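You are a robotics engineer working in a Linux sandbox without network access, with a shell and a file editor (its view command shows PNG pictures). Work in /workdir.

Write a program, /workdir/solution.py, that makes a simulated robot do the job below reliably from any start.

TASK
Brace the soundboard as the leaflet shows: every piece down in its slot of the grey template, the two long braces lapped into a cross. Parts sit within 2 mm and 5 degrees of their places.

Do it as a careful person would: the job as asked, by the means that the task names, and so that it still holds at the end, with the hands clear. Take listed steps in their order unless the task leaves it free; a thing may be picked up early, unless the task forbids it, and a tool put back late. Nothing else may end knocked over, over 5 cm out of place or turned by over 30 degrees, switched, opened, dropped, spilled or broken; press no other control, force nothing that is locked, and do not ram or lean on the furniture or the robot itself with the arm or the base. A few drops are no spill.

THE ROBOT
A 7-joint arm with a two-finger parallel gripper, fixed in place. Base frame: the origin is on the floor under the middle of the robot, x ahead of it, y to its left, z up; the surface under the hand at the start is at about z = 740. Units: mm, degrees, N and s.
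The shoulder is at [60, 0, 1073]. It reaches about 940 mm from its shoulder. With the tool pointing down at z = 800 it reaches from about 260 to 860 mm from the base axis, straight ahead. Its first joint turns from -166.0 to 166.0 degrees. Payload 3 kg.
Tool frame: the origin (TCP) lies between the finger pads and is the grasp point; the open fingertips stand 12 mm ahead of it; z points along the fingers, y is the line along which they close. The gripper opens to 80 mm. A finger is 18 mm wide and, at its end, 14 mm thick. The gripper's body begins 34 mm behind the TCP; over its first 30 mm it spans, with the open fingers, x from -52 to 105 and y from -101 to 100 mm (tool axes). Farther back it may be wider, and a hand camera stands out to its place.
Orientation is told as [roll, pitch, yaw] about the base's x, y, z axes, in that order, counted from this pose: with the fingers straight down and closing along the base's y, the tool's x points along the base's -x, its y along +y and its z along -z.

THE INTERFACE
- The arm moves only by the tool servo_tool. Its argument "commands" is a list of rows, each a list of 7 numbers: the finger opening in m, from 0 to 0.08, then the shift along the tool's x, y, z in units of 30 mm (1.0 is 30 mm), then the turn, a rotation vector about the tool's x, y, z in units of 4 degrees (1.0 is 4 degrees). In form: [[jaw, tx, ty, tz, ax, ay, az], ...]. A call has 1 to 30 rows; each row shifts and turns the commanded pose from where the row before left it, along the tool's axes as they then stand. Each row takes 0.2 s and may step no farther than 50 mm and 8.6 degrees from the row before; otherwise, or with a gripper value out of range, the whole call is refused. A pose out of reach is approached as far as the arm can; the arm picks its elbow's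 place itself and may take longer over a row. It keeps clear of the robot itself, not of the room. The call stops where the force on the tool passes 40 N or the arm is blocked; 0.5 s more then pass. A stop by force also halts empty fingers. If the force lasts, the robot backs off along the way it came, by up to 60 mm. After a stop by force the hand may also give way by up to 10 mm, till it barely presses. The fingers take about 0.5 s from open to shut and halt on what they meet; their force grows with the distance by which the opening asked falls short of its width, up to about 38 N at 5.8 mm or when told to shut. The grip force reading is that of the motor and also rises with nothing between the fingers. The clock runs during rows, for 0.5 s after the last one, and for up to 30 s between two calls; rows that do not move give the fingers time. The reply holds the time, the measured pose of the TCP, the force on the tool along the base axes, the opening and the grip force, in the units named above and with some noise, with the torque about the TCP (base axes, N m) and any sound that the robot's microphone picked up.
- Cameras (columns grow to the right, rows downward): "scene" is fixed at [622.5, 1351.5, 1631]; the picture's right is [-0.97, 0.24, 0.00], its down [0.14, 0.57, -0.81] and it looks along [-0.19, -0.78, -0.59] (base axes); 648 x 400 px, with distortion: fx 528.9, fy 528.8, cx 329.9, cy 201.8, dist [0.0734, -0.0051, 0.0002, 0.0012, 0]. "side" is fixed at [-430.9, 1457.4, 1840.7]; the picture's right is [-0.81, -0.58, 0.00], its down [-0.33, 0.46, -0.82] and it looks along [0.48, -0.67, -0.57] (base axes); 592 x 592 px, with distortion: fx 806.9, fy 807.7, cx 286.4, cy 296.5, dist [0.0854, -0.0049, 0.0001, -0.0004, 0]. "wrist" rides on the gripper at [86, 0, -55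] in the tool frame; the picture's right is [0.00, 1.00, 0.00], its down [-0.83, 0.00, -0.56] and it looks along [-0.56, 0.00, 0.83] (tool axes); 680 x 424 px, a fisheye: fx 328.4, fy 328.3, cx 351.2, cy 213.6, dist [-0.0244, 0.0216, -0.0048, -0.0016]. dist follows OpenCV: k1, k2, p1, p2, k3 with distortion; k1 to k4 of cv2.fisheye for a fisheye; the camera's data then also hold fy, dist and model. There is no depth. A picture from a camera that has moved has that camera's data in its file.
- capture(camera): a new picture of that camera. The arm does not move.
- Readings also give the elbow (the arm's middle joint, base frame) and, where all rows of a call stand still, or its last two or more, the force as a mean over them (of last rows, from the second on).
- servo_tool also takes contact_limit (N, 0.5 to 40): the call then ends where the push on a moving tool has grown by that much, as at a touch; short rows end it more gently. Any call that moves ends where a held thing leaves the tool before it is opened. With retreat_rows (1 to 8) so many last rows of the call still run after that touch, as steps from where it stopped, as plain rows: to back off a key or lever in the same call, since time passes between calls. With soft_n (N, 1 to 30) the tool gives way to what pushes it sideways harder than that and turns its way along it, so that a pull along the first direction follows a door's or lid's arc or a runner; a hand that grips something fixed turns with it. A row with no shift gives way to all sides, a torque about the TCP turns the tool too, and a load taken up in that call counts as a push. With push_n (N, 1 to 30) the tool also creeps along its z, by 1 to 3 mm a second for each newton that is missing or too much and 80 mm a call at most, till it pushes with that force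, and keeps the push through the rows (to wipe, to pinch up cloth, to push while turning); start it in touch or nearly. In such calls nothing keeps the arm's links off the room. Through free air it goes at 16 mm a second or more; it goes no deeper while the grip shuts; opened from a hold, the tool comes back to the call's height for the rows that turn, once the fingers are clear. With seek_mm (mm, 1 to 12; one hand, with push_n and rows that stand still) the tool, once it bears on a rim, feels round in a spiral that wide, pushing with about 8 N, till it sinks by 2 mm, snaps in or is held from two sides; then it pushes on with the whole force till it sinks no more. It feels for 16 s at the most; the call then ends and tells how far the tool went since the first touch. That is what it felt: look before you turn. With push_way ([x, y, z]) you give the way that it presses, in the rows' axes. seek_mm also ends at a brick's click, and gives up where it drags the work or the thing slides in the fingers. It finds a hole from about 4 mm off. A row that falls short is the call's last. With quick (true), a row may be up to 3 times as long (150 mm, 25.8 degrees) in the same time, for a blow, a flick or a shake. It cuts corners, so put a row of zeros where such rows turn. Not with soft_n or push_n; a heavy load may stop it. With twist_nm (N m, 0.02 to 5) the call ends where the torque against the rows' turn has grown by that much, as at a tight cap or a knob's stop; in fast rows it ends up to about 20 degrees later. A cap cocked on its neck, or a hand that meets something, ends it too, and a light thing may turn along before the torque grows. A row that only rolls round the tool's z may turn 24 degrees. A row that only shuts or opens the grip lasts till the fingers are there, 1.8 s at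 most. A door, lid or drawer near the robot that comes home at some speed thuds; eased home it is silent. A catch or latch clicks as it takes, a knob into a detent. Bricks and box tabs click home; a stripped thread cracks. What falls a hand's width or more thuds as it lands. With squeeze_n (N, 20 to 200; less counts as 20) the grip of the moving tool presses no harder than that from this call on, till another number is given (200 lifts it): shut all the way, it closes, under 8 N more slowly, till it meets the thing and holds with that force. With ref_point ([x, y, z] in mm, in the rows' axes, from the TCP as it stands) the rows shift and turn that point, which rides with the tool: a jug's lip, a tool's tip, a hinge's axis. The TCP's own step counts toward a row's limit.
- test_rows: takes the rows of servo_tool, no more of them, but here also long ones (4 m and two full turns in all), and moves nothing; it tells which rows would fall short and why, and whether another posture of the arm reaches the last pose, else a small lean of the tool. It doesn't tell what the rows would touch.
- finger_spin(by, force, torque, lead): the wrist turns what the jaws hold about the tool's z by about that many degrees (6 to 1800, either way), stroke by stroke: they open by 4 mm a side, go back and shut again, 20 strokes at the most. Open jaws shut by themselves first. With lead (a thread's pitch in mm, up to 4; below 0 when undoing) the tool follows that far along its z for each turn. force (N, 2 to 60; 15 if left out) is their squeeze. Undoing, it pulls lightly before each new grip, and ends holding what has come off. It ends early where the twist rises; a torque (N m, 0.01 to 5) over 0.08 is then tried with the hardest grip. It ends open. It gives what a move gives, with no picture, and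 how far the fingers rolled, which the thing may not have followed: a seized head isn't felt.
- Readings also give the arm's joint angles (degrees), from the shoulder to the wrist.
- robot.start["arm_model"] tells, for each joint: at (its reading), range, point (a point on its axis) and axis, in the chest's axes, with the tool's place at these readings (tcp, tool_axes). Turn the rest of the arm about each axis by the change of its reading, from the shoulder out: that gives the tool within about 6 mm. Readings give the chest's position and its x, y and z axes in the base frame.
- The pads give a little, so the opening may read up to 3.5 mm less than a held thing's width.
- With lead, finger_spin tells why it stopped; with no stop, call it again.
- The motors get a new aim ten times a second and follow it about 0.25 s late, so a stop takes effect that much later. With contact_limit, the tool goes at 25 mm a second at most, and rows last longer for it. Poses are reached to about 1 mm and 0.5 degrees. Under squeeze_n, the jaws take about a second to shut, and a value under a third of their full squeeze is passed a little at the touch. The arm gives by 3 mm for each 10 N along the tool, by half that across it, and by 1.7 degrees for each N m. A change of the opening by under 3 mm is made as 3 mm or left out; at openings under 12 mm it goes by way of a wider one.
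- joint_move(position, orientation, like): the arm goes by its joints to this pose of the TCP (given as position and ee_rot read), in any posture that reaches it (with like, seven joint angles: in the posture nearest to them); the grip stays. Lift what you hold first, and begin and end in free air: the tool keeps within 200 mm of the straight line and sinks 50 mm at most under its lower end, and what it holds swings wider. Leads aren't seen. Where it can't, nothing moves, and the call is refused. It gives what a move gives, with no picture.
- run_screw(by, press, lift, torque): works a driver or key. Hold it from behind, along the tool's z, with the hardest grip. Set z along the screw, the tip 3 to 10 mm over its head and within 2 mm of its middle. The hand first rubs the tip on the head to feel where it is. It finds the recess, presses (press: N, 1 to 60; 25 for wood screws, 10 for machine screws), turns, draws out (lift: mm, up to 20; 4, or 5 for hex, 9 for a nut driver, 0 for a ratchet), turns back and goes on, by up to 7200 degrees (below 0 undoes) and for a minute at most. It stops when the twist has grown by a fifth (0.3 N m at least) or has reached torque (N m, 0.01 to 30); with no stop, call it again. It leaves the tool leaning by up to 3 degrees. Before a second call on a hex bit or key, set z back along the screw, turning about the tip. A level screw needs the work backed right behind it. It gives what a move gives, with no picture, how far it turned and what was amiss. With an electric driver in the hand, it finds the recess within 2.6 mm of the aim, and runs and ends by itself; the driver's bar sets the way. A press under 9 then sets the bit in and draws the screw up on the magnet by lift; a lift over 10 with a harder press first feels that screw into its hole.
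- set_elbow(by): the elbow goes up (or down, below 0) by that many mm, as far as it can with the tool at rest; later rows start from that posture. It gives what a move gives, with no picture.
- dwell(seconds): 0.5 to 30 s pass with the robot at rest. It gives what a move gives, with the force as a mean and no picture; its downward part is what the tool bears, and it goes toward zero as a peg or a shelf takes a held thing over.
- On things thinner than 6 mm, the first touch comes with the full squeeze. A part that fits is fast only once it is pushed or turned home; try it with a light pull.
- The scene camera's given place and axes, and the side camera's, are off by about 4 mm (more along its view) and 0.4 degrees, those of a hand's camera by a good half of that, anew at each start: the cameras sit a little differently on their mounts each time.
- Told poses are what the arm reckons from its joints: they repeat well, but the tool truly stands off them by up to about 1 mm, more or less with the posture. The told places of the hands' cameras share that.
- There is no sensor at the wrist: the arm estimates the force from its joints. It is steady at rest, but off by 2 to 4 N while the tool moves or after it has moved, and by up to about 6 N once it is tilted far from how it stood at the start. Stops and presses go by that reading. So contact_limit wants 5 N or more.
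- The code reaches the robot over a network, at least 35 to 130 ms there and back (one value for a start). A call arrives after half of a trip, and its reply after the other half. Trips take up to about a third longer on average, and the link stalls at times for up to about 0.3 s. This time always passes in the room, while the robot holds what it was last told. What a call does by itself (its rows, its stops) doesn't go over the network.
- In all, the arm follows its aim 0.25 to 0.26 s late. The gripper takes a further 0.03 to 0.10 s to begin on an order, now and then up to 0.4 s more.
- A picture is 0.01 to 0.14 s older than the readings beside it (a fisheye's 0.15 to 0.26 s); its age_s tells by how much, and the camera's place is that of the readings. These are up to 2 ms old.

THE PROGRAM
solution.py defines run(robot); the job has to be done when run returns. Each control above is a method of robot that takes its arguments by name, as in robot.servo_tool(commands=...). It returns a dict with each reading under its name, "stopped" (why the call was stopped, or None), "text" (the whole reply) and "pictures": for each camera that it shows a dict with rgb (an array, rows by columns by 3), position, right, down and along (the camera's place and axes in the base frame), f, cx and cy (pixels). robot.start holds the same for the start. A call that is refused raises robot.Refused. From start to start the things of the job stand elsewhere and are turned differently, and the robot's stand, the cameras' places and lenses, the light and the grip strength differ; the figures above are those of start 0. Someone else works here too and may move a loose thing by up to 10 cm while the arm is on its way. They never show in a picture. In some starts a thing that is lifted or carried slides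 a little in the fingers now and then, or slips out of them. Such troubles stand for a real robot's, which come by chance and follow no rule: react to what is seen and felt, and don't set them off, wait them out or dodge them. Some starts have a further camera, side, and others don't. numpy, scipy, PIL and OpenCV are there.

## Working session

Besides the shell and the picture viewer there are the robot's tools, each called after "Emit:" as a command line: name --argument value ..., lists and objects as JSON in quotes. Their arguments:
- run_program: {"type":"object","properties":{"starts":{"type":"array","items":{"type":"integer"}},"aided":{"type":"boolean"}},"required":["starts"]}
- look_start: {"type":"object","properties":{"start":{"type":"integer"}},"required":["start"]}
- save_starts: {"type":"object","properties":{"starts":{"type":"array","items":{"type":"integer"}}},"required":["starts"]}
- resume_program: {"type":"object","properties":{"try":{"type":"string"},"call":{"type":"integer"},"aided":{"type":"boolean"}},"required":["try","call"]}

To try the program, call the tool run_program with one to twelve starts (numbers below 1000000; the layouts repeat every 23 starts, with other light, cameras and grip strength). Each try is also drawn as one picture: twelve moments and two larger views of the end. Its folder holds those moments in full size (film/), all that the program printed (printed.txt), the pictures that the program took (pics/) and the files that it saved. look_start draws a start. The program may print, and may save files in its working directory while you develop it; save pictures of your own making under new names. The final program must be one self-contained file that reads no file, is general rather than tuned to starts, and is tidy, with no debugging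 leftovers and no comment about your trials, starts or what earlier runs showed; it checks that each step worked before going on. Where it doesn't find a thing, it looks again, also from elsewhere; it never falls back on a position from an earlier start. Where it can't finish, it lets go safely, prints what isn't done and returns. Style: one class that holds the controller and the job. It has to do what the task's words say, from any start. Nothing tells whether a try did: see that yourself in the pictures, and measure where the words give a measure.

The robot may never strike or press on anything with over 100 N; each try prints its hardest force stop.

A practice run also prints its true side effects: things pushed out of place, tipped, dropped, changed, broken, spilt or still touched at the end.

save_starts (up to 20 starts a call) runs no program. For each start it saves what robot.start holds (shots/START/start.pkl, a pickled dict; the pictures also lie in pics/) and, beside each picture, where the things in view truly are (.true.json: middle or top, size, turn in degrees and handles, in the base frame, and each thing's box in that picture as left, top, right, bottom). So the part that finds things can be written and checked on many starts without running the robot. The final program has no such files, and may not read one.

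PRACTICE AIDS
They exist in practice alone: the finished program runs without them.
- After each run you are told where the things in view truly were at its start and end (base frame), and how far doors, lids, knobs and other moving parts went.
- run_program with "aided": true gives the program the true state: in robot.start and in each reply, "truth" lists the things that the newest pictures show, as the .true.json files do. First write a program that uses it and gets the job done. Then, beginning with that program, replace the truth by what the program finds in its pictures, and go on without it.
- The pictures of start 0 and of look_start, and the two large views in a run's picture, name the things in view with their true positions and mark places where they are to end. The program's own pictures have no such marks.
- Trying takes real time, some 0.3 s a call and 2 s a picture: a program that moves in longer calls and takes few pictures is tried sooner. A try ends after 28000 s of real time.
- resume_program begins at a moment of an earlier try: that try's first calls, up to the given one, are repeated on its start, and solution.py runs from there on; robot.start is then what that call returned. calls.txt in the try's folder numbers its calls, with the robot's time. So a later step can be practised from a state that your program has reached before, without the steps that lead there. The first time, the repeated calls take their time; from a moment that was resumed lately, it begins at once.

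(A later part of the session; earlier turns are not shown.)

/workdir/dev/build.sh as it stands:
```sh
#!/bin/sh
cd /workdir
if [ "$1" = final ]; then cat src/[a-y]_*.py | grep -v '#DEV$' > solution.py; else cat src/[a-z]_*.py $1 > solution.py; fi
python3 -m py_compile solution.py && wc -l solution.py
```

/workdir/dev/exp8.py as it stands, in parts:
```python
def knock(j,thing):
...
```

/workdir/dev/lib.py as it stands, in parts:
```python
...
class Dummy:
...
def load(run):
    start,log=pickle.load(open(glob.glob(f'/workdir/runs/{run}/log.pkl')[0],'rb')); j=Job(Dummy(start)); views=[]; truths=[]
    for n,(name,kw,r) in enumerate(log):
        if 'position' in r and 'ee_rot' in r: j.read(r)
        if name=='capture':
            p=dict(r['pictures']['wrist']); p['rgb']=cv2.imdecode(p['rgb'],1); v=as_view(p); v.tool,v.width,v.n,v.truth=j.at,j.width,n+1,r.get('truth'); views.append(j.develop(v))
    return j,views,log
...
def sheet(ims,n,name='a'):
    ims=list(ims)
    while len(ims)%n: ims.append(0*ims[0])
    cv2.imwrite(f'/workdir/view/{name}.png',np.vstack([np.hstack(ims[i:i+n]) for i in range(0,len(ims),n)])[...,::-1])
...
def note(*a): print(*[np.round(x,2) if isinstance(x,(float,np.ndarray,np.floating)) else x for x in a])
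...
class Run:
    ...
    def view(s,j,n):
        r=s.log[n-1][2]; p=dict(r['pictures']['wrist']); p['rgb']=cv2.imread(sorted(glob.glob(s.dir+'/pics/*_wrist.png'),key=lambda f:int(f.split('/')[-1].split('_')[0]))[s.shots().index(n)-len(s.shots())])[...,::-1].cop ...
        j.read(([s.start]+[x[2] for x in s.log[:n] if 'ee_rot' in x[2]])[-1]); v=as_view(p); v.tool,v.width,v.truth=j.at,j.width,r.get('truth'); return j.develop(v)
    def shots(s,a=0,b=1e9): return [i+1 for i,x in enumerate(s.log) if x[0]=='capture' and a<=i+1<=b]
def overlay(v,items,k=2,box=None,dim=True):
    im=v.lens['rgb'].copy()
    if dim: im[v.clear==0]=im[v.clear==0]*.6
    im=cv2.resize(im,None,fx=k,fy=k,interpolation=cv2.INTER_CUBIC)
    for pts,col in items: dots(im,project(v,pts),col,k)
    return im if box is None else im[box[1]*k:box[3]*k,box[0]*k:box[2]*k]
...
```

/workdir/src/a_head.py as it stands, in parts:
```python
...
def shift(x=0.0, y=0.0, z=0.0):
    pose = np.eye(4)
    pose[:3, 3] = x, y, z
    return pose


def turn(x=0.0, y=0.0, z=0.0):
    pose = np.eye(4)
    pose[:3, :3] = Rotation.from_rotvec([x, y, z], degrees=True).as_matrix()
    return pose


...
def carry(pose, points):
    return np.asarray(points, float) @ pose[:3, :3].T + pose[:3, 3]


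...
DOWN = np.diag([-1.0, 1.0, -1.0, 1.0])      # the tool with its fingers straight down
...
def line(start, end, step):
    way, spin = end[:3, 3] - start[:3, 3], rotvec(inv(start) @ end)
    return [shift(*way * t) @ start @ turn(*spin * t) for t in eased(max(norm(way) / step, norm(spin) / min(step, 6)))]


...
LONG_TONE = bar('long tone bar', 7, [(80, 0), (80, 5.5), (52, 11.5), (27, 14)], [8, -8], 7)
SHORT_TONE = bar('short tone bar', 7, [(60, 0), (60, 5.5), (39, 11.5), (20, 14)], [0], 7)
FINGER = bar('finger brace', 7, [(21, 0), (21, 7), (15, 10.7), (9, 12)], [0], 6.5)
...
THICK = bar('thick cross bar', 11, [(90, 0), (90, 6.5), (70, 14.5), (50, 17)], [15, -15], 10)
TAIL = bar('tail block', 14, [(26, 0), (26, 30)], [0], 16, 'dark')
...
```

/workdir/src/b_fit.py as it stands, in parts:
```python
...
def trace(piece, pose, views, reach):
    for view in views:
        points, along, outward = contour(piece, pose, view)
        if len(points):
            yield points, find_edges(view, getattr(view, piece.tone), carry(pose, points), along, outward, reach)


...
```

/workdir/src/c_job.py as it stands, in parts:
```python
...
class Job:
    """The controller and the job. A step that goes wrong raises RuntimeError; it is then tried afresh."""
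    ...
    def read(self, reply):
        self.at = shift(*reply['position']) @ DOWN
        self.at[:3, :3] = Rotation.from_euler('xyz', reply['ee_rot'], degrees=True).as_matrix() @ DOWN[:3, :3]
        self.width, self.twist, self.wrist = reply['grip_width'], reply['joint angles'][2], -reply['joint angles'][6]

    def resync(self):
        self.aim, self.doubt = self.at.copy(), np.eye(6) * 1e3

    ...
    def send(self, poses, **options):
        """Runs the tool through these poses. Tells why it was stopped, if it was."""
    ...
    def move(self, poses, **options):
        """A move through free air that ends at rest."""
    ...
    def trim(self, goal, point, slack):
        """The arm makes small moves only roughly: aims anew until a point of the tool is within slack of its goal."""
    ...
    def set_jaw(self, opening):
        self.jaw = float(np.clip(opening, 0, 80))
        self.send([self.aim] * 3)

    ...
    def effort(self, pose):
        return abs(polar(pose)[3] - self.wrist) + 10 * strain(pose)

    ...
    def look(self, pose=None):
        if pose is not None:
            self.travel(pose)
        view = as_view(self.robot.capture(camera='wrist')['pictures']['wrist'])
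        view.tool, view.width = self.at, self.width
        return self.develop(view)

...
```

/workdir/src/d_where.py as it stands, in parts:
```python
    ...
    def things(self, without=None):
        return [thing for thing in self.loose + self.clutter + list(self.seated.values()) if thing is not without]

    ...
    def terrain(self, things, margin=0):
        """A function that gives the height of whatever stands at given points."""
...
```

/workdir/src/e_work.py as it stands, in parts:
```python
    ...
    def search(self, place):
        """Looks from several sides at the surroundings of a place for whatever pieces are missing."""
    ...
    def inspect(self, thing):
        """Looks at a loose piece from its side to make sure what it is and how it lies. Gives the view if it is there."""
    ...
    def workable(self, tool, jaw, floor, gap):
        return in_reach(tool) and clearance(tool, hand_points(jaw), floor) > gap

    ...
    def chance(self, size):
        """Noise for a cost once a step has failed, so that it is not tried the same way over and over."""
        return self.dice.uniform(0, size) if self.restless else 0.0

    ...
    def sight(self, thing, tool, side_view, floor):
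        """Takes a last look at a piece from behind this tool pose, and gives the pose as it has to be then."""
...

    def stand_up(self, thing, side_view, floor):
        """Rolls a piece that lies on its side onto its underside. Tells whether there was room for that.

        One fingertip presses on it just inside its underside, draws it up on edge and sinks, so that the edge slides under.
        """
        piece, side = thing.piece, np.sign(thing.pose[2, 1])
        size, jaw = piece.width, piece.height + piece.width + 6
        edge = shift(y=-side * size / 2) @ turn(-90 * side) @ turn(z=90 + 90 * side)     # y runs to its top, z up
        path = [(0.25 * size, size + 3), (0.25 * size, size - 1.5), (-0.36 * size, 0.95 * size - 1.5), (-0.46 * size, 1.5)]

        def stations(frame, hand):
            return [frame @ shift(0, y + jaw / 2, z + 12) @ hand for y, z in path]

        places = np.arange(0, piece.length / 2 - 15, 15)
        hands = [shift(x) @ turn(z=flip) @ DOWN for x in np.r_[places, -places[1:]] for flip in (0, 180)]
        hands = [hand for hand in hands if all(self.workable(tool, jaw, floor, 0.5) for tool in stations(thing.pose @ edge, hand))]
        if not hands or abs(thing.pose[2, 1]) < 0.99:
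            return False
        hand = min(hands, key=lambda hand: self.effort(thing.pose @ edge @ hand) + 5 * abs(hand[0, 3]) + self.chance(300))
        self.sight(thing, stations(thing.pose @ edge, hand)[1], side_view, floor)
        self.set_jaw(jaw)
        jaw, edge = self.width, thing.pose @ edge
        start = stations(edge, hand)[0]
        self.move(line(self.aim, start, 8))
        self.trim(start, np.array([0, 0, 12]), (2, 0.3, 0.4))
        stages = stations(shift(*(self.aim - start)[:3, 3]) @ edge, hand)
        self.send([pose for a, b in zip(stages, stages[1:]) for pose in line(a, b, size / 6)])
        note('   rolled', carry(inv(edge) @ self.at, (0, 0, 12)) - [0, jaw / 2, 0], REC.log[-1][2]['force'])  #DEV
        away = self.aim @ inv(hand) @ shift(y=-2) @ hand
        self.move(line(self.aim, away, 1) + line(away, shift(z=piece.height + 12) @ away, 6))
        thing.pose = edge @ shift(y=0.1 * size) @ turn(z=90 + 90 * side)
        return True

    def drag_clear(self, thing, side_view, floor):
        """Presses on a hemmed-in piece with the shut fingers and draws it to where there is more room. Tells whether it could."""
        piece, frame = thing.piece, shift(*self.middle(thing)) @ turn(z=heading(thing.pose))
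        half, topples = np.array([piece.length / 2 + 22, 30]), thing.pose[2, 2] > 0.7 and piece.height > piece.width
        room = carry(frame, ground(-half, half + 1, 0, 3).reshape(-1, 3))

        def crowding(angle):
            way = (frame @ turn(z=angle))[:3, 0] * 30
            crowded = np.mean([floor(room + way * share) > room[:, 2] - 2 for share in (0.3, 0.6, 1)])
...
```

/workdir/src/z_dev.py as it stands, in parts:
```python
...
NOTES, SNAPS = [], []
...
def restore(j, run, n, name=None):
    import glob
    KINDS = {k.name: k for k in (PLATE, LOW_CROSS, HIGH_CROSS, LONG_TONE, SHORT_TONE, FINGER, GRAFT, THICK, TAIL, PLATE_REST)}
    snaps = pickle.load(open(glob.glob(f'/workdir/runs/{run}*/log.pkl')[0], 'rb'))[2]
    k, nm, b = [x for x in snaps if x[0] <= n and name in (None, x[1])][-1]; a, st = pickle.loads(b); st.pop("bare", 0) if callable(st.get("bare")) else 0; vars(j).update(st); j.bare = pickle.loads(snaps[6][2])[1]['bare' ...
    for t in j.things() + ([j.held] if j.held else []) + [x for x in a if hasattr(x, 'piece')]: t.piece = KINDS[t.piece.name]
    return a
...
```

View /workdir/view/a.png

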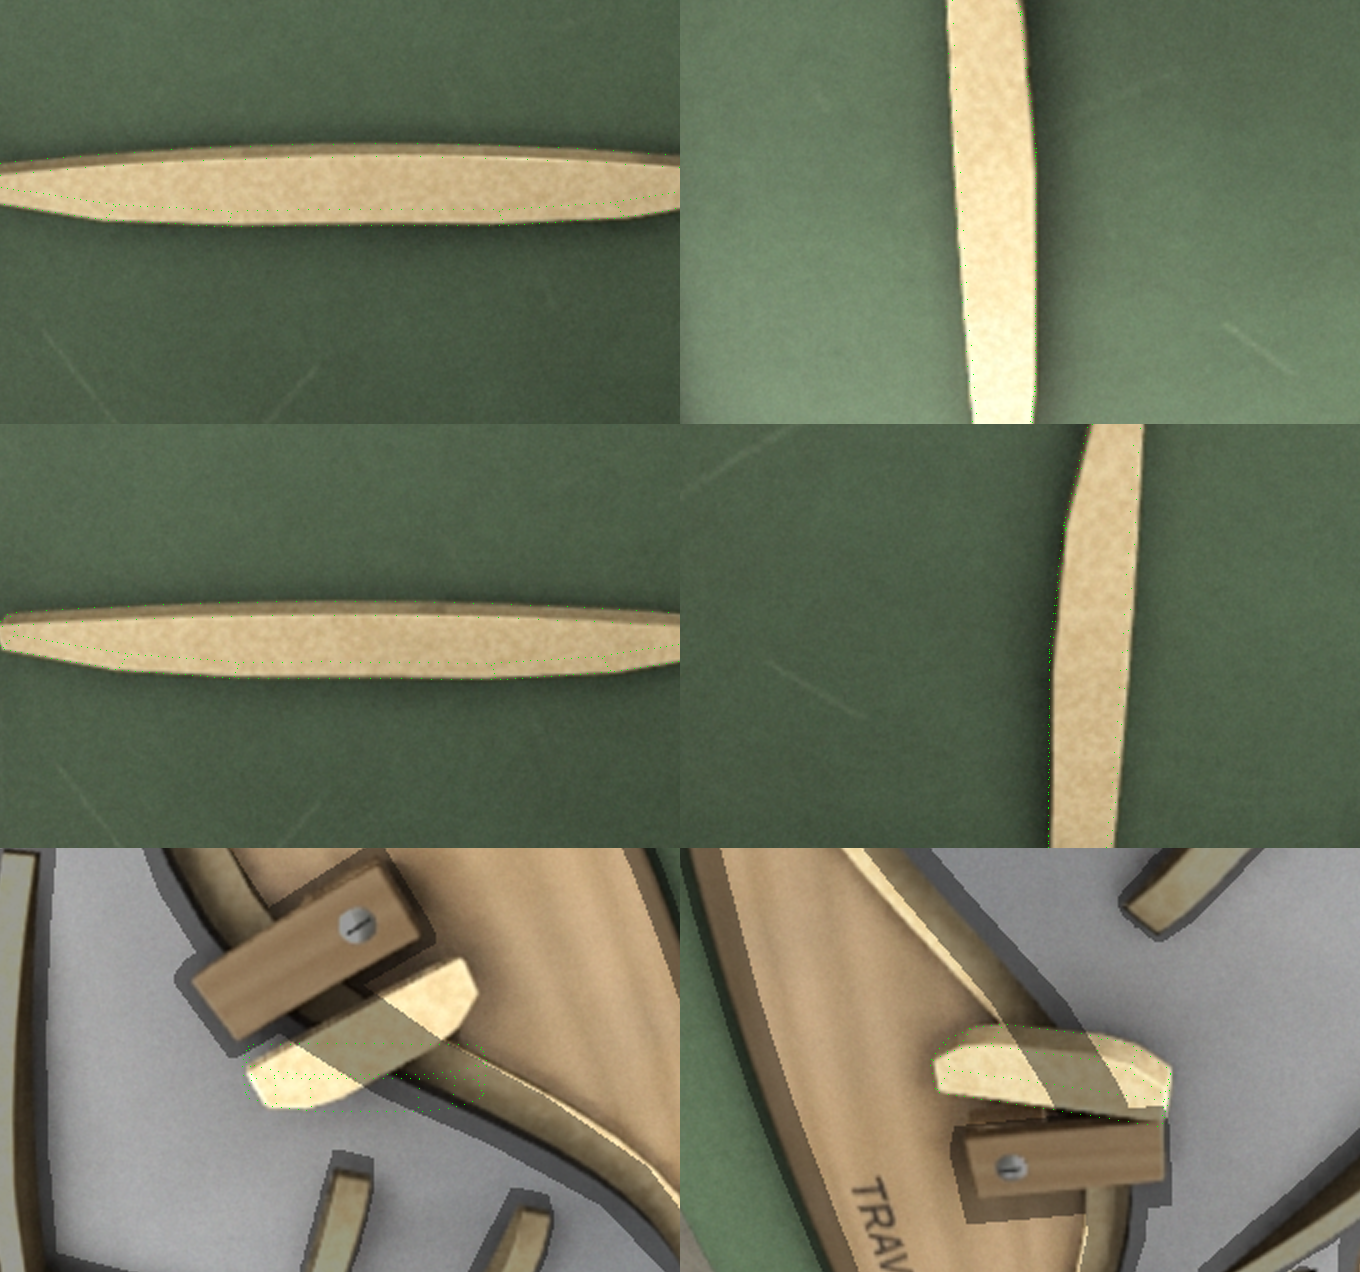

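```bash
cd /workdir; grep -l "stand_up" dev/exp*.py; for f in $(grep -l "stand_up" dev/exp*.py); do echo "== $f"; cat $f | head -40; done; grep -h -A0 "rolled" runs/02[3-9]*/trace.txt runs/030*/trace.txt | wc -l; python3 - <<'E'
import glob,re,pickle,numpy as np
for d in sorted(glob.glob('/workdir/runs/0[23]*')):
    try: T=open(d+'/trace.txt').read().split('\n'); log=pickle.load(open(d+'/log.pkl','rb'))[1]
    except Exception: continue
    out=[]
    for i,l in enumerate(T):
        m=re.match(r'(\d+) stand_up (.*)\((\S+) (\S+) .*True',l)
        if m:
            n=int(m[1]); p=np.array([float(m[3]),float(m[4])]); tr=[t for t in log[n-1][2].get('truth') or []]
            if not tr: continue
            t=min(tr,key=lambda t:np.linalg.norm(np.array(t['centre'][:2])-p)); out.append(m[2][:2]+('+' if t['tilt']<20 else '-'))
    if out: print(d[-12:],' '.join(out))
E
```

```text
dev/exp6.py
dev/exp7.py
dev/exp8.py
== dev/exp6.py

def knock(j,thing):
    v=j.inspect(thing); p=thing.piece; floor=j.terrain(j.things(thing),3); x=15 if p is LOW_CROSS else 0
    s=max((1,-1),key=lambda s:-floor(carry(thing.pose,ground((-p.length/2,5),(p.length/2,50),0,3).reshape(-1,3)*[1,s,1])).mean())
    E=shift(x,s*p.width/2)@turn(z=90+90*s); jaw=p.width+p.height+12
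    hand=min((turn(z=f)@DOWN for f in (0,180)),key=lambda h:j.effort(thing.pose@E@h))
    def sw(a,pr=0): return thing.pose@E@shift(*carry(turn(a),(0,1.8,p.height))+[0,jaw/2,12-pr])@hand
    j.sight(thing,sw(0),v,floor); j.set_jaw(jaw); j.move(line(j.aim,sw(0,-3),8)); j.trim(sw(0,-3),np.zeros(3),(2,.3,.4)); off=shift(*(j.aim-sw(0,-3))[:3,3])
    j.send([off@sw(0,q) for q in (-2,-1,0,1,1.4,1.4)]+[off@sw(a,1.4) for a in range(4,49,4)])
    a=shift(*(thing.pose@E)[:3,1]*-12)@j.aim; j.move(line(j.aim,a,3)+line(a,shift(z=30)@a,8))
    thing.pose=thing.pose@shift(0,s*(p.width+p.height)/2,0)@shift(z=p.width/2)@turn(-90*s)@shift(z=-p.height/2)
def DEV(j):
    global INSET,PRESS
    j.get_bearings()
    for piece,xy,ins,pr in ((FINGER,(319,719),1.8,1.4),(FINGER,(401,-245),1.0,1.4),(FINGER,(496,-285),2.8,1.4),(SHORT_TONE,(0,0),1.8,1.4),(TAIL,(0,0),1.8,1.4),(LOW_CROSS,(0,0),1.8,1.4)):
        INSET,PRESS=ins,pr
        try:
            thing=min((t for t in j.loose if t.piece is piece),key=lambda t:norm(t.pose[:2,3]-xy)); knock(j,thing)
            for n in range(3):
                v=j.inspect(thing); print(piece.name,ins,pr,'try',n,'up',thing.pose[2,:3])
                if thing.pose[2,2]>.7 or n==2: break
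                if not j.stand_up(thing,v,j.terrain(j.things(thing),1)): print('no room'); break
        except RuntimeError as e: print(piece.name,e)
== dev/exp7.py

def DEV(j):
    thing,=restore(j,'016',139,'inspect'); v=j.inspect(thing); floor=j.terrain(j.things(thing),1)
    send=Job.send
    def slow(s,poses,**o):
        if len(poses)!=22: return send(s,poses,**o)
        for a,b in ((0,1),(1,6),(6,9),(9,12),(12,15),(15,18),(18,22)):
            send(s,poses[a:b]+[poses[b-1]]); j.look(); print(b,j.at[:3,3],REC.log[-2][2]['force'])
    Job.send=slow; j.stand_up(thing,v,floor); j.look()
== dev/exp8.py

def knock(j,thing):
    v=j.inspect(thing); p=thing.piece; floor=j.terrain(j.things(thing),3); x=15 if p is LOW_CROSS else 0
    s=max((1,-1),key=lambda s:-floor(carry(thing.pose,ground((-p.length/2,5),(p.length/2,50),0,3).reshape(-1,3)*[1,s,1])).mean())
    E=shift(x,s*p.width/2)@turn(z=90+90*s); jaw=p.width+p.height+12
    hand=min((turn(z=f)@DOWN for f in (0,180)),key=lambda h:j.effort(thing.pose@E@h))
    def sw(a,pr=0): return thing.pose@E@shift(*carry(turn(a),(0,1.8,p.height))+[0,jaw/2,12-pr])@hand
    j.sight(thing,sw(0),v,floor); j.set_jaw(jaw); j.move(line(j.aim,sw(0,-3),8)); j.trim(sw(0,-3),np.zeros(3),(2,.3,.4)); off=shift(*(j.aim-sw(0,-3))[:3,3])
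    j.send([off@sw(0,q) for q in (-2,-1,0,1,1.4,1.4)]+[off@sw(a,1.4) for a in range(4,49,4)])
    a=shift(*(thing.pose@E)[:3,1]*-12)@j.aim; j.move(line(j.aim,a,3)+line(a,shift(z=30)@a,8))
    thing.pose=thing.pose@shift(0,s*(p.height)/4,0)@shift(z=p.width/2)@turn(-90*s)@shift(z=-p.height/2)
def DEV(j):
    global INSET,PRESS,OUT,STEP
    restore(j,'016',195); j.read(j.robot.start); j.resync(); j.loose=[]; j.jaw=80.
    j.find_pieces(j.survey(), j.board[:3,3], 720); print([(t.piece.name[:2],int(t.pose[2,2]>.7),float(round(t.score,2))) for t in j.loose])
    P=[(.25,1.3,.36,1),(.38,1.3,.36,1),(.25,2.3,.36,1),(.25,1.3,.55,1),(.38,2.3,.5,1),(.25,2,.4,2.5)]; res={p:'' for p in P}
    for piece,xy in ((FINGER,(319,719)),(FINGER,(496,-285)),(SHORT_TONE,(0,0)),(FINGER,(401,-245))):
        last=None
        for p in P+[None]:
          try:
            thing=min((t for t in j.loose if t.piece is piece),key=lambda t:norm(t.pose[:2,3]-xy))
            v=j.inspect(thing)
            if last: res[last]+='+' if thing.pose[2,2]>.7 else '-'
            last=None
            if p is None: break
            if thing.pose[2,2]>.7: knock(j,thing); v=j.inspect(thing)
            INSET,PRESS,OUT,STEP=p
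            if thing.pose[2,2]<.7 and j.stand_up(thing,v,j.terrain(j.things(thing),1)): last=p
            else: res[p]+='.'
          except RuntimeError as e: print(p,e); last=None
    for p in P: print(p,res[p])
37
s/020_start0 fi+ fi- fi+ fi- fi+ fi- fi- fi+ fi- fi+ fi- sh- sh- sh- fi+ fi+ fi- fi+ fi+ fi-
s/023_start0 fi- fi+
/024_start53 fi+
/025_start82 fi- fi- fi- fi+
030_start108 lo- lo- lo- lo- lo- lo- lo- th+
030_start110 fi+ th+ ta- ta-
```

```bash
cd /workdir; cat > dev/exp14.py <<'E'
def DEV(j):
    at,w,tw,wr=j.at,j.width,j.twist,j.wrist; thing,=restore(j,'030_start108',246,'inspect'); j.at,j.width,j.twist,j.wrist=at,w,tw,wr; j.resync()
    thing=min(j.loose,key=lambda t:norm(t.pose-thing.pose))
    def tr():
        t=[t for t in REC.log[-1][2]['truth'] if 'long tone' in t['name']][0]; return t
    for path in ([(1.75,10),(1.75,6.5),(1.75,5.5),(.7,5.5),(-.4,5.4),(-1.5,5.3),(-2.5,5.15),(-2.9,3.3),(-3.2,1.5)],
                 [(3.5,10),(3.5,6.5),(3.5,5),(2.5,5),(1.5,5),(.5,5),(-.5,5),(-1.5,4.6),(-2.5,4),(-3,3),(-3.2,1.5)]):
        v=j.inspect(thing); floor=j.terrain(j.things(thing),1)
        if thing.pose[2,2]>.7: break
        piece, side = thing.piece, np.sign(thing.pose[2, 1]); size, jaw = piece.width, piece.height + piece.width + 6
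        edge = shift(y=-side * size / 2) @ turn(-90 * side) @ turn(z=90 + 90 * side)
        def stations(frame, hand): return [frame @ shift(0, y + jaw / 2, z + 12) @ hand for y, z in path]
        hand=min([turn(z=f)@DOWN for f in (0,180)],key=lambda h:j.effort(thing.pose@edge@h))
        j.sight(thing, stations(thing.pose @ edge, hand)[1], v, floor); j.set_jaw(jaw); jaw, edge = j.width, thing.pose @ edge
        start = stations(edge, hand)[0]; j.move(line(j.aim, start, 8)); j.trim(start, np.array([0, 0, 12]), (2, 0.3, 0.4))
        for k,s in enumerate(stations(shift(*(j.aim - start)[:3, 3]) @ edge, hand)):
            j.send(line(j.aim,s,1)[-2:]+[s]*2); t=tr()
            print(path[k], (carry(inv(edge) @ j.at, (0, 0, 12)) - [0, jaw / 2, 0])[1:], carry(inv(edge),t['centre'])[1:], t['tilt'], np.array(REC.log[-1][2]['force'])@edge[:3,1:3])
            if k in (2,5): j.look()
        j.move(line(j.aim, shift(z=25) @ j.aim, 6)); print(tr()['tilt'])
E
dev/build.sh dev/exp14.py
```

```text
1628 solution.py
```

Emit:
resume_program --try "030_start108" --call 246 --aided true

```text
start 108: the program ran to its end; ended at 577 s after 43 calls; force stops 0; side effects: none; picture: runs/034_start108/film.png
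truly, at the start (base frame, mm): top-notched cross brace middle [294.0, 431.0, 748.0], turned 50.0 degrees; bottom-notched cross brace middle [760.0, 127.0, 748.0], turned -139.0 degrees; thick cross bar middle [719.0, 11.0, 748.0], turned -146.0 degrees; long tone bar middle [147.0, 451.0, 747.0], turned -39.0 degrees; short tone bar middle [449.0, 610.0, 747.0], turned -172.0 degrees; finger brace middle [245.0, 656.0, 746.0], turned 37.0 degrees; finger brace middle [138.0, 645.0, 746.0], turned 156.0 degrees; finger brace middle [411.0, 725.0, 746.0], turned -137.0 degrees; finger brace middle [614.0, -15.0, 746.0], turned -142.0 degrees; finger brace middle [474.0, 42.0, 746.0], turned -108.0 degrees; finger brace middle [847.0, 100.0, 746.0], turned 95.0 degrees; flat neck graft middle [854.0, -125.0, 744.0], turned 89.0 degrees; tail block middle [298.0, 512.0, 755.0], turned 28.0 degrees; dark bridge plate middle [787.0, -43.0, 753.0], turned -32.0 degrees
truly, at the end (base frame, mm): top-notched cross brace middle [489.0, 261.0, 763.0], turned 0.0 degrees; bottom-notched cross brace middle [523.0, 296.0, 763.0], turned -90.0 degrees; thick cross bar middle [719.0, 11.0, 748.0], turned -146.0 degrees; long tone bar middle [222.0, 409.0, 743.0], turned -126.0 degrees; short tone bar middle [449.0, 610.0, 747.0], turned -172.0 degrees; finger brace middle [245.0, 656.0, 746.0], turned 37.0 degrees; finger brace middle [138.0, 645.0, 746.0], turned 156.0 degrees; finger brace middle [411.0, 725.0, 746.0], turned -137.0 degrees; finger brace middle [614.0, -15.0, 746.0], turned -142.0 degrees; finger brace middle [474.0, 42.0, 746.0], turned -108.0 degrees; finger brace middle [847.0, 100.0, 746.0], turned 95.0 degrees; flat neck graft middle [854.0, -125.0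, 744.0], turned 89.0 degrees; tail block middle [298.0, 512.0, 755.0], turned 28.0 degrees; dark bridge plate middle [473.0, 312.0, 757.0], turned -45.0 degrees
(1.75, 10) [ 1.47 10.51] [6.66 2.8 ] 90 [ 1.67 -0.9 ]
(1.75, 6.5) [1.34 7.21] [7.23 2.8 ] 90 [0.8 0.7]
(1.75, 5.5) [1.34 7.11] [7.23 2.8 ] 90 [0.93 2.3 ]
(0.7, 5.5) [0.3 6.9] [5.84 3.8 ] 83 [1.27 5.  ]
(-0.4, 5.4) [-0.95  6.8 ] [5.84 4.8 ] 72 [0.78 2.5 ]
(-1.5, 5.3) [-1.96  5.2 ] [6.42 2.8 ] 90 [ 1.03 -0.6 ]
(-2.5, 5.15) [-2.76  5.2 ] [6.42 2.8 ] 90 [ 0.8 -0.6]
(-2.9, 3.3) [-4.02  3.7 ] [6.42 2.8 ] 90 [ 1.15 -0.7 ]
(-3.2, 1.5) [-3.79  1.6 ] [6.42 2.8 ] 90 [0.9 0. ]
90
(3.5, 10) [3.42 9.91] [6.95 2.71] 90 [0.19 0.9 ]
(3.5, 6.5) [3.52 7.11] [6.95 2.71] 90 [0.39 3.8 ]
(3.5, 5) [3.48 7.01] [6.95 2.71] 90 [0.36 7.1 ]
(2.5, 5) [2.77 6.81] [6.95 3.71] 89 [1.58 7.3 ]
(1.5, 5) [2.46 6.91] [5.55 3.71] 89 [1.35 6.7 ]
(0.5, 5) [1.38 6.81] [4.74 3.71] 89 [2.11 6.4 ]
(-0.5, 5) [0.3  6.81] [3.35 3.71] 89 [2.02 6.4 ]
(-1.5, 4.6) [-0.69  6.91] [3.35 3.71] 89 [1.92 6.2 ]
(-2.5, 4) [-1.11  6.81] [1.95 3.71] 89 [2.15 8.2 ]
(-3, 3) [-2.41  6.81] [1.14 2.71] 89 [ 0.95 10.5 ]
(-3.2, 1.5) [-2.65  6.71] [1.14 2.71] 89 [ 1.62 13.2 ]
90
calls 43 cpu 1 seated 3
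```

```bash
cd /workdir/dev; python3 - <<'E'
import re
s=open('/workdir/src/e_work.py').read()
a=s.index("    def stand_up("); b=s.index("    def drag_clear(")
new='''    def stand_up(self, thing, side_view, floor):
        """Rolls a piece that lies on its side onto its underside. Tells whether there was room for that.

        One fingertip presses on it near its underside, draws it up on edge and sinks, so that the edge slides under.
        If the piece merely slides along, it is brought back and the fingertip is set nearer to the edge.
        """
        piece, side = thing.piece, np.sign(thing.pose[2, 1])
        size, jaw = piece.width, piece.height + piece.width + 6
        edge = shift(y=-side * size / 2) @ turn(-90 * side) @ turn(z=90 + 90 * side)     # y runs to its top, z up
        path = [(0, size + 2), (0, size - PRESS), (-OUT * size, size - PRESS), (-(OUT + 0.1) * size, SINK * size)]

        def stations(frame, hand, inset=0.4):
            return [frame @ shift(0, y + inset * size + jaw / 2, z + 12) @ hand for y, z in path]

        places = np.arange(0, piece.length / 2 - 15, 15)
        hands = [shift(x) @ turn(z=flip) @ DOWN for x in np.r_[places, -places[1:]] for flip in (0, 180)]
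        hands = [hand for hand in hands if all(self.workable(tool, jaw, floor, 0.5) for tool in stations(thing.pose @ edge, hand))]
        if not hands or abs(thing.pose[2, 1]) < 0.99:
            return False
        hand = min(hands, key=lambda hand: self.effort(thing.pose @ edge @ hand) + 5 * abs(hand[0, 3]) + self.chance(300))
        self.sight(thing, stations(thing.pose @ edge, hand)[1], side_view, floor)
        self.set_jaw(jaw)
        jaw, edge = self.width, thing.pose @ edge
        for inset in np.arange(0.48, 0.1, -0.06):
            start = stations(edge, hand, inset)[0]
            self.move(line(self.aim, start, 8))
            self.trim(start, np.array([0, 0, 12]), (2, 0.2, 0.4))
            stages = stations(shift(*(self.aim - start)[:3, 3]) @ edge, hand, inset)
            stroke = [pose for a, b in zip(stages, stages[1:]) for pose in line(a, b, size / 5)]
            self.send(stroke)
            note('   rolled', inset, carry(inv(edge) @ self.at, (0, 0, 12)) - [0, jaw / 2, 0], REC.log[-1][2]['force'])  #DEV
            if carry(inv(edge) @ self.at, (0, 0, 12))[2] < 0.8 * size:
                break
            self.send(stroke[::-1])
        away = self.aim @ inv(hand) @ shift(y=-2) @ hand
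        self.move(line(self.aim, away, 1) + line(away, shift(z=piece.height + 12) @ away, 6))
        thing.pose = edge @ shift(y=0.1 * size) @ turn(z=90 + 90 * side)
        return True

'''
open('/workdir/src/e_work.py','w').write(s[:a]+new+s[b:])
E
cd ..; python3 - <<'E'
s=open('/workdir/dev/exp8.py').read()
s=s[:s.index('def DEV')]+'''PRESS,OUT,SINK=1.6,.62,.4
def DEV(j):
    at,w,tw,wr=j.at,j.width,j.twist,j.wrist; restore(j,'030_start108',246,'inspect'); j.at,j.width,j.twist,j.wrist=at,w,tw,wr; j.resync()
    for piece,xy in ((LONG_TONE,(0,0)),(FINGER,(138,645)),(SHORT_TONE,(0,0)),(TAIL,(0,0)),(THICK,(0,0))):
        out=[]
        for n in range(4):
          try:
            thing=min((t for t in j.loose if t.piece is piece),key=lambda t:norm(t.pose[:2,3]-xy)); v=j.inspect(thing)
            if v and thing.pose[2,2]>.7: knock(j,thing); v=j.inspect(thing)
            if not v: j.search(thing.pose[:3,3]); out.append('lost'); continue
            if thing.pose[2,2]>.7: out.append('noknock'); continue
            k=len(NOTES)
            if not j.stand_up(thing,v,j.terrain(j.things(thing),1)): out.append('room'); break
            t=min(REC.log[-1][2]['truth'],key=lambda t:norm(t['centre']-thing.pose[:3,3]))
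            out.append([l.split()[2] for l in NOTES[k:] if 'rolled' in l][-1]+('+' if t['tilt']<10 else '-')+' %.1f'%carry(inv(thing.pose),t['centre'])[1])
          except (RuntimeError,ValueError) as e: out.append(str(e)[:30])
        print(piece.name,out)
'''
open('/workdir/dev/exp15.py','w').write(s)
E
dev/build.sh dev/exp15.py
```

```text
1642 solution.py
```

Emit:
resume_program --try "030_start108" --call 246 --aided true

```text
start 108: the program ran to its end; ended at 1915 s after 641 calls; force stops 1, the hardest at 40 N; side effects: none; picture: runs/035_start108/film.png
truly, at the start (base frame, mm): top-notched cross brace middle [294.0, 431.0, 748.0], turned 50.0 degrees; bottom-notched cross brace middle [760.0, 127.0, 748.0], turned -139.0 degrees; thick cross bar middle [719.0, 11.0, 748.0], turned -146.0 degrees; long tone bar middle [147.0, 451.0, 747.0], turned -39.0 degrees; short tone bar middle [449.0, 610.0, 747.0], turned -172.0 degrees; finger brace middle [245.0, 656.0, 746.0], turned 37.0 degrees; finger brace middle [138.0, 645.0, 746.0], turned 156.0 degrees; finger brace middle [411.0, 725.0, 746.0], turned -137.0 degrees; finger brace middle [614.0, -15.0, 746.0], turned -142.0 degrees; finger brace middle [474.0, 42.0, 746.0], turned -108.0 degrees; finger brace middle [847.0, 100.0, 746.0], turned 95.0 degrees; flat neck graft middle [854.0, -125.0, 744.0], turned 89.0 degrees; tail block middle [298.0, 512.0, 755.0], turned 28.0 degrees; dark bridge plate middle [787.0, -43.0, 753.0], turned -32.0 degrees
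truly, at the end (base frame, mm): top-notched cross brace middle [489.0, 261.0, 763.0], turned 0.0 degrees; bottom-notched cross brace middle [523.0, 296.0, 763.0], turned -90.0 degrees; thick cross bar middle [718.0, 12.0, 748.0], turned -146.0 degrees; long tone bar middle [218.0, 416.0, 743.0], turned -122.0 degrees; short tone bar middle [447.0, 616.0, 743.0], turned -172.0 degrees; finger brace middle [245.0, 656.0, 746.0], turned 37.0 degrees; finger brace middle [135.0, 640.0, 743.0], turned 156.0 degrees; finger brace middle [411.0, 725.0, 746.0], turned -137.0 degrees; finger brace middle [614.0, -15.0, 746.0], turned -142.0 degrees; finger brace middle [474.0, 42.0, 746.0], turned -108.0 degrees; finger brace middle [847.0, 100.0, 746.0], turned 95.0 degrees; flat neck graft middle [854.0, -125.0, 744.0], turned 89.0 degrees; tail block middle [261.0, 584.0, 755.0], turned 29.0 degrees; dark bridge plate middle [473.0, 312.0, 757.0], turned -45.0 degrees; wooden rest middle [784.0, -42.0, 745.0], turned 56.0 degrees
long tone bar ['0.42- 7.3', '0.3+ 4.7', '0.12- 3.4', '0.12- 3.7']
finger brace ['0.42- 5.8', '0.42+ 1.7', '0.42- 6.6', '0.42- 6.1']
short tone bar ['0.24- 6.7', '0.12- 3.9', '0.36- 10.6', 'lost']
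tail block ['min() iterable argument is emp', '0.36+ -3.3', 'min() iterable argument is emp', '0.42+ -2.9']
thick cross bar ['0.36+ -0.3', '0.24- -7.0', '0.24+ 0.7', '0.3+ -1.0']
calls 641 cpu 10 seated 3
```

```bash
cd /workdir; grep "rolled\|stand_up\|stop:" runs/035_start108/trace.txt | cut -c1-130 | head -75
```

```text
11    rolled 0.48 [ 1.44 -0.77  6.93] [-3.1, 0.4, 10.7]
16    rolled 0.42 [-1.21 -2.46  3.13] [-0.2, -0.1, 1.6]
17 stand_up long tone bar(221.1 410.0 740.2 54.8)0.81 . . -> True
24    rolled 0.48 [15.86 -0.91  6.68] [-1.1, 2.0, 8.5]
33    rolled 0.42 [14.92 -1.4   6.88] [-0.7, -0.2, 10.0]
41    rolled 0.36 [16.57 -4.15  6.18] [2.4, -4.5, 9.2]
45    rolled 0.3 [15.85 -2.59  2.78] [-0.7, -1.4, -0.3]
46 stand_up long tone bar(220.2 410.5 740.3 55.0)0.85 . . -> True
66    rolled 0.48 [16.56 -0.99  6.71] [-2.2, -0.1, 10.6]
69    rolled 0.42 [15.42 -1.23  6.81] [-1.3, -0.6, 9.9]
72    rolled 0.36 [15.99 -1.58  6.71] [-2.2, -0.4, 10.0]
81    rolled 0.3 [16.56 -1.93  6.71] [-2.7, -1.8, 8.4]
87    rolled 0.24 [16.86 -2.22  7.01] [-1.5, -0.9, 11.1]
91    rolled 0.18 [15.36 -3.4   6.81] [-2.3, -0.8, 10.3]
94    rolled 0.12 [16.05 -3.55  6.81] [-4.5, 0.0, 10.5]
96 stand_up long tone bar(218.4 413.5 740.2 57.9)0.84 . . -> True
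104    rolled 0.48 [ 0.39 -0.88  6.82] [-3.0, -2.1, 11.9]
112    rolled 0.42 [-0.26 -1.31  6.82] [-0.2, -0.7, 11.9]
121    rolled 0.36 [ 1.63 -1.3   6.72] [-2.0, 0.8, 10.8]
130    rolled 0.3 [ 1.45 -1.75  6.62] [-1.6, -0.4, 10.8]
133    rolled 0.24 [ 0.92 -3.03  6.92] [-1.3, -1.9, 11.2]
139    rolled 0.18 [ 1.86 -3.17  6.82] [-2.5, 1.0, 10.6]
144    rolled 0.12 [-0.81 -3.09  6.92] [-3.0, -1.9, 10.8]
146 stand_up long tone bar(220.5 413.1 740.2 57.8)0.84 . . -> True
169    rolled 0.48 [-0.78 -3.64  6.68] [-1.2, 1.3, 6.1]
172    rolled 0.42 [-0.69 -2.    2.68] [-1.5, 0.3, 1.1]
173 stand_up finger brace(139.0 648.0 740.2 157.6)0.87 . . -> True
181    rolled 0.48 [ 0.52 -3.43  6.86] [-0.6, 0.6, 6.3]
187    rolled 0.42 [ 0.88 -1.67  2.46] [-0.6, -0.3, 2.7]
188 stand_up finger brace(138.4 647.6 740.2 157.4)0.85 . . -> True
213    rolled 0.48 [ 0.56 -2.18  6.85] [-0.8, -2.8, 9.2]
221    rolled 0.42 [-1.01 -1.79  3.35] [-0.5, -0.7, 1.9]
222 stand_up finger brace(138.8 647.0 740.1 156.5)0.87 . . -> True
229    rolled 0.48 [ 0.14 -3.13  7.  ] [-1.6, -3.4, 9.6]
233    rolled 0.42 [-0.26 -2.68  3.  ] [-0.8, -0.5, 0.1]
234 stand_up finger brace(138.4 645.2 740.2 156.8)0.85 . . -> True
256    rolled 0.48 [ 1.15 -0.56  6.91] [-1.2, -2.3, 9.2]
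262    rolled 0.42 [ 0.78 -0.26  6.91] [-1.4, -0.9, 6.6]
269    rolled 0.36 [ 0.72 -1.37  7.01] [-1.6, 0.8, 7.2]
272    rolled 0.3 [-0.37 -1.92  7.31] [-1.0, -0.6, 6.6]
276    rolled 0.24 [-0.67 -3.21  3.51] [-0.1, 0.1, 0.8]
277 stand_up short tone bar(449.5 608.4 740.3 8.1)0.85 . . -> True
286    rolled 0.48 [-1.41 -0.71  6.94] [-1.6, -2.1, 8.5]
296    rolled 0.42 [ 0.3  -0.91  7.04] [-1.4, -0.3, 6.9]
302    rolled 0.36 [ 0.68 -0.36  6.94] [-1.9, 0.3, 8.4]
307    rolled 0.3 [-1.08 -1.31  7.04] [-0.4, 0.7, 7.8]
314    rolled 0.24 [ 0.11 -2.19  7.14] [-0.9, 1.7, 7.8]
319    rolled 0.18 [-1.09 -3.33  6.94] [-2.4, -1.1, 10.8]
324    rolled 0.12 [-0.97 -2.52  6.94] [-2.1, 2.0, 7.7]
326 stand_up short tone bar(449.4 608.4 740.3 8.2)0.80 . . -> True
334    rolled 0.48 [0.27 0.28 6.89] [-2.1, -0.1, 6.1]
342    rolled 0.42 [-0.88 -1.92  6.19] [-0.2, -3.5, 6.4]
348    rolled 0.36 [ 0.73 -2.64  2.79] [-1.2, -1.4, 1.1]
349 stand_up short tone bar(448.7 605.6 740.3 8.3)0.84 . . -> True
384    rolled 0.48 [-1.35 -4.92 13.85] [-2.5, -5.4, 19.8]
390    rolled 0.42 [-0.84 -4.81 13.85] [-3.6, -6.7, 16.8]
398    rolled 0.36 [-2.39 -5.8  13.85] [-0.1, -4.6, 16.5]
401    rolled 0.3 [-1.21 -6.4  14.15] [-1.0, -5.7, 17.5]
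407    rolled 0.24 [ 0.53 -6.2   5.64] [-2.6, -0.3, -0.5]
408 stand_up tail block(288.0 529.5 740.1 27.3)0.82 . . -> True
428    rolled 0.48 [-0.02 -3.79 13.9 ] [-3.0, -6.2, 19.0]
431    rolled 0.42 [-1.58 -4.31 13.9 ] [-0.6, -5.3, 20.2]
439    rolled 0.36 [ 1.28 -5.07  5.3 ] [0.0, -1.2, 0.3]
440 stand_up tail block(277.3 549.4 740.0 28.1)0.83 . . -> True
464    rolled 0.48 [-1.78 -3.31 14.19] [-0.9, -6.1, 18.9]
472    rolled 0.42 [ 0.16 -8.75 13.79] [-2.3, 1.4, 16.5]
479    rolled 0.36 [-0.44 -5.    5.58] [-0.7, -0.3, 0.2]
480 stand_up tail block(268.5 567.8 739.9 27.4)0.84 . . -> True
499    stop: stopped in row 15: the force on the tool passed its limit at 40 N (the readings are from a z=766.2 w=49.7 [-0.5, -1.3
499    rolled 0.48 [-1.14 -3.26 14.39] [-0.5, -1.3, 0.8]
510    rolled 0.42 [ 1.26 -4.2   5.88] [0.2, -0.1, 1.0]
511 stand_up tail block(259.8 586.6 739.8 28.3)0.84 . . -> True
532    rolled 0.48 [-16.29  -0.98  11.14] [-1.0, -2.9, 13.3]
535    rolled 0.42 [-15.47  -3.42  10.64] [-4.4, 1.6, 14.5]
544    rolled 0.36 [-16.47  -4.37   4.24] [-1.4, 0.1, 0.8]
```

```bash
cd /workdir/dev; python3 - <<'E'
s=open('/workdir/src/e_work.py').read()
a=s.index("    def stand_up("); b=s.index("    def drag_clear(")
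new='''    def stand_up(self, thing, side_view, floor):
        """Rolls a piece that lies on its side onto its underside. Tells whether there was room for that.

        One fingertip, leaning, presses on the edge of its underside, draws it up and sinks, so that the piece swings upright.
        """
        piece, side = thing.piece, np.sign(thing.pose[2, 1])
        size, jaw = piece.width, piece.height + piece.width + 6
        edge = shift(y=-side * size / 2) @ turn(-90 * side) @ turn(z=90 + 90 * side)     # y runs to its top, z up
        inset = (INSET + self.chance(0.1) - self.chance(0.1)) * size

        def stations(frame, hand, lean):
            top = size + inset * np.tan(np.radians(lean))
            path = [(inset, top + 2.5, lean), (inset, top - PRESS, lean), (-OUT * size, size - PRESS, lean), (-(OUT + 0.1) * size, SINK * size, 0)]
            return [frame @ shift(0, y, z) @ turn(roll) @ shift(0, jaw / 2, 12) @ hand for y, z, roll in path]

        places = np.arange(0, piece.length / 2 - 15, 15)
        options = [(shift(x) @ turn(z=flip) @ DOWN, lean) for x in np.r_[places, -places[1:]] for flip in (0, 180) for lean in (LEAN, 16)]
        options = [o for o in options if all(self.workable(tool, jaw, floor, 0.5) for tool in stations(thing.pose @ edge, *o))]
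        if not options or abs(thing.pose[2, 1]) < 0.99:
            return False
        option = min(options, key=lambda o: self.effort(thing.pose @ edge @ o[0]) + 5 * abs(o[0][0, 3]) - 40 * o[1] + self.chance(300))
        self.sight(thing, stations(thing.pose @ edge, option[0], 0)[1], side_view, floor)
        self.set_jaw(jaw)
        jaw, edge = self.width, thing.pose @ edge
        start = stations(edge, *option)[0]
        self.move(line(self.aim, shift(z=12) @ start, 8) + line(shift(z=12) @ start, start, 6))
        self.trim(start, np.array([0, 0, 12]), (2, 0.4, 0.4))
        stages = stations(shift(*(self.aim - start)[:3, 3]) @ edge, *option)
        self.send([pose for a, b in zip(stages, stages[1:]) for pose in line(a, b, size / STEP)])
        note('   rolled', option[1], carry(inv(edge) @ self.at, (0, 0, 12)) - [0, jaw / 2, 0], REC.log[-1][2]['force'])  #DEV
        away = shift(*edge[:3, 1] * -2) @ self.aim
        self.move(line(self.aim, away, 1) + line(away, shift(z=piece.height + 12) @ away, 6))
        thing.pose = edge @ shift(y=0.1 * size) @ turn(z=90 + 90 * side)
        return True

'''
open('/workdir/src/e_work.py','w').write(s[:a]+new+s[b:])
s=open('/workdir/dev/exp15.py').read()
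s=s.replace('PRESS,OUT,SINK=1.6,.62,.4','PRESS,OUT,SINK,INSET,LEAN,STEP=1.2,.37,.42,.48,22,2').replace("t=min(REC.log[-1][2]['truth'],key","t=min(REC.log[-1][2]['truth'] or [dict(centre=np.zeros(3),tilt=0)],key")
open('/workdir/dev/exp15.py','w').write(s)
E
cd ..; dev/build.sh dev/exp15.py
```

```text
1638 solution.py
```

Emit:
resume_program --try "030_start108" --call 246 --aided true

```text
start 108: the program ran to its end; ended at 1270 s after 327 calls; force stops 0; side effects: none; picture: runs/036_start108/film.png
truly, at the start (base frame, mm): top-notched cross brace middle [294.0, 431.0, 748.0], turned 50.0 degrees; bottom-notched cross brace middle [760.0, 127.0, 748.0], turned -139.0 degrees; thick cross bar middle [719.0, 11.0, 748.0], turned -146.0 degrees; long tone bar middle [147.0, 451.0, 747.0], turned -39.0 degrees; short tone bar middle [449.0, 610.0, 747.0], turned -172.0 degrees; finger brace middle [245.0, 656.0, 746.0], turned 37.0 degrees; finger brace middle [138.0, 645.0, 746.0], turned 156.0 degrees; finger brace middle [411.0, 725.0, 746.0], turned -137.0 degrees; finger brace middle [614.0, -15.0, 746.0], turned -142.0 degrees; finger brace middle [474.0, 42.0, 746.0], turned -108.0 degrees; finger brace middle [847.0, 100.0, 746.0], turned 95.0 degrees; flat neck graft middle [854.0, -125.0, 744.0], turned 89.0 degrees; tail block middle [298.0, 512.0, 755.0], turned 28.0 degrees; dark bridge plate middle [787.0, -43.0, 753.0], turned -32.0 degrees
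truly, at the end (base frame, mm): top-notched cross brace middle [489.0, 261.0, 763.0], turned 0.0 degrees; bottom-notched cross brace middle [523.0, 296.0, 763.0], turned -90.0 degrees; thick cross bar middle [717.0, 10.0, 748.0], turned -147.0 degrees; long tone bar middle [217.0, 413.0, 743.0], turned -125.0 degrees; short tone bar middle [451.0, 602.0, 747.0], turned -172.0 degrees; finger brace middle [245.0, 656.0, 746.0], turned 37.0 degrees; finger brace middle [136.0, 643.0, 743.0], turned 154.0 degrees; finger brace middle [411.0, 725.0, 746.0], turned -137.0 degrees; finger brace middle [614.0, -15.0, 746.0], turned -142.0 degrees; finger brace middle [474.0, 42.0, 746.0], turned -108.0 degrees; finger brace middle [847.0, 100.0, 746.0], turned 95.0 degrees; flat neck graft middle [854.0, -125.0, 744.0], turned 89.0 degrees; tail block middle [274.0, 552.0, 747.0], turned 31.0 degrees; dark bridge plate middle [473.0, 312.0, 757.0], turned -45.0 degrees; wooden rest middle [784.0, -42.0, 745.0], turned 56.0 degrees
long tone bar ['22+ 1.5', '22- 7.6', '22- 5.7', '22- 4.4']
finger brace ['16+ 0.9', '16+ 1.2', '16+ 1.3', '16- 6.9']
short tone bar ['22- 4.7', '22- 7.2', '22+ -0.1', '16+ 0.4']
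tail block ['22+ -334.4', '22+ -0.0', '22- -14.0', 'lost']
thick cross bar ['22+ 0.5', '22- -7.2', '22- -7.8', '22+ -0.2']
calls 327 cpu 13 seated 3
```

```bash
cd /workdir; grep "rolled\|stop:" runs/036_start108/trace.txt | cut -c1-130 | head -75; python3 - <<'E'
exec(open('/workdir/dev/lib.py').read())
R=Run('034_start108'); j=Job(Dummy(R.start)); S=R.shots(); print(S)
ims=[overlay(R.view(j,n),[],4,(270,200,440,330),False) for n in S[2:4]]
sheet(ims,2)
E
```

```text
9    rolled 22 [13.77 -2.8   2.92] [0.4, -0.9, 0.8]
27    rolled 22 [ 0.24 -3.55  3.13] [-1.3, -0.1, 1.7]
37    rolled 22 [-0.79 -2.55  3.44] [0.0, -1.2, 0.0]
47    rolled 22 [-0.56 -2.88  2.96] [-0.6, 0.0, 1.2]
68    rolled 16 [ 0.09 -3.24  3.09] [-1.1, -1.6, -0.2]
94    rolled 16 [ 1.66 -2.97  2.82] [-0.4, -1.2, 1.1]
113    rolled 16 [-0.23 -3.42  2.83] [0.3, 0.2, 0.0]
135    rolled 16 [-0.38 -3.23  3.66] [-0.5, -0.8, 0.7]
154    rolled 22 [ 0.19 -3.44  3.29] [-1.0, -0.5, -0.5]
163    rolled 22 [-0.91 -3.01  2.41] [0.7, -0.4, -0.3]
172    rolled 22 [-15.25  -3.81   2.05] [0.2, -0.4, 0.1]
194    rolled 16 [14.05 -3.48  3.23] [0.1, -2.0, 1.5]
213    rolled 22 [ 0.62 -6.75  5.4 ] [-1.1, 0.6, -0.4]
231    rolled 22 [-0.3  -6.08  5.45] [-1.0, -1.2, 3.4]
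249    rolled 22 [-0.01 -6.37  5.12] [-0.6, -1.4, -0.4]
283    rolled 22 [-14.26  -5.48   4.64] [0.9, -0.9, 1.5]
305    rolled 22 [-14.12  -5.41   4.99] [0.0, -0.8, -0.5]
314    rolled 22 [-14.69  -5.14   4.39] [-2.7, -0.7, 0.7]
326    rolled 22 [-15.06  -5.3    4.65] [-1.7, -0.4, -0.1]
[2, 4, 15, 19, 25, 27, 33, 37]
```

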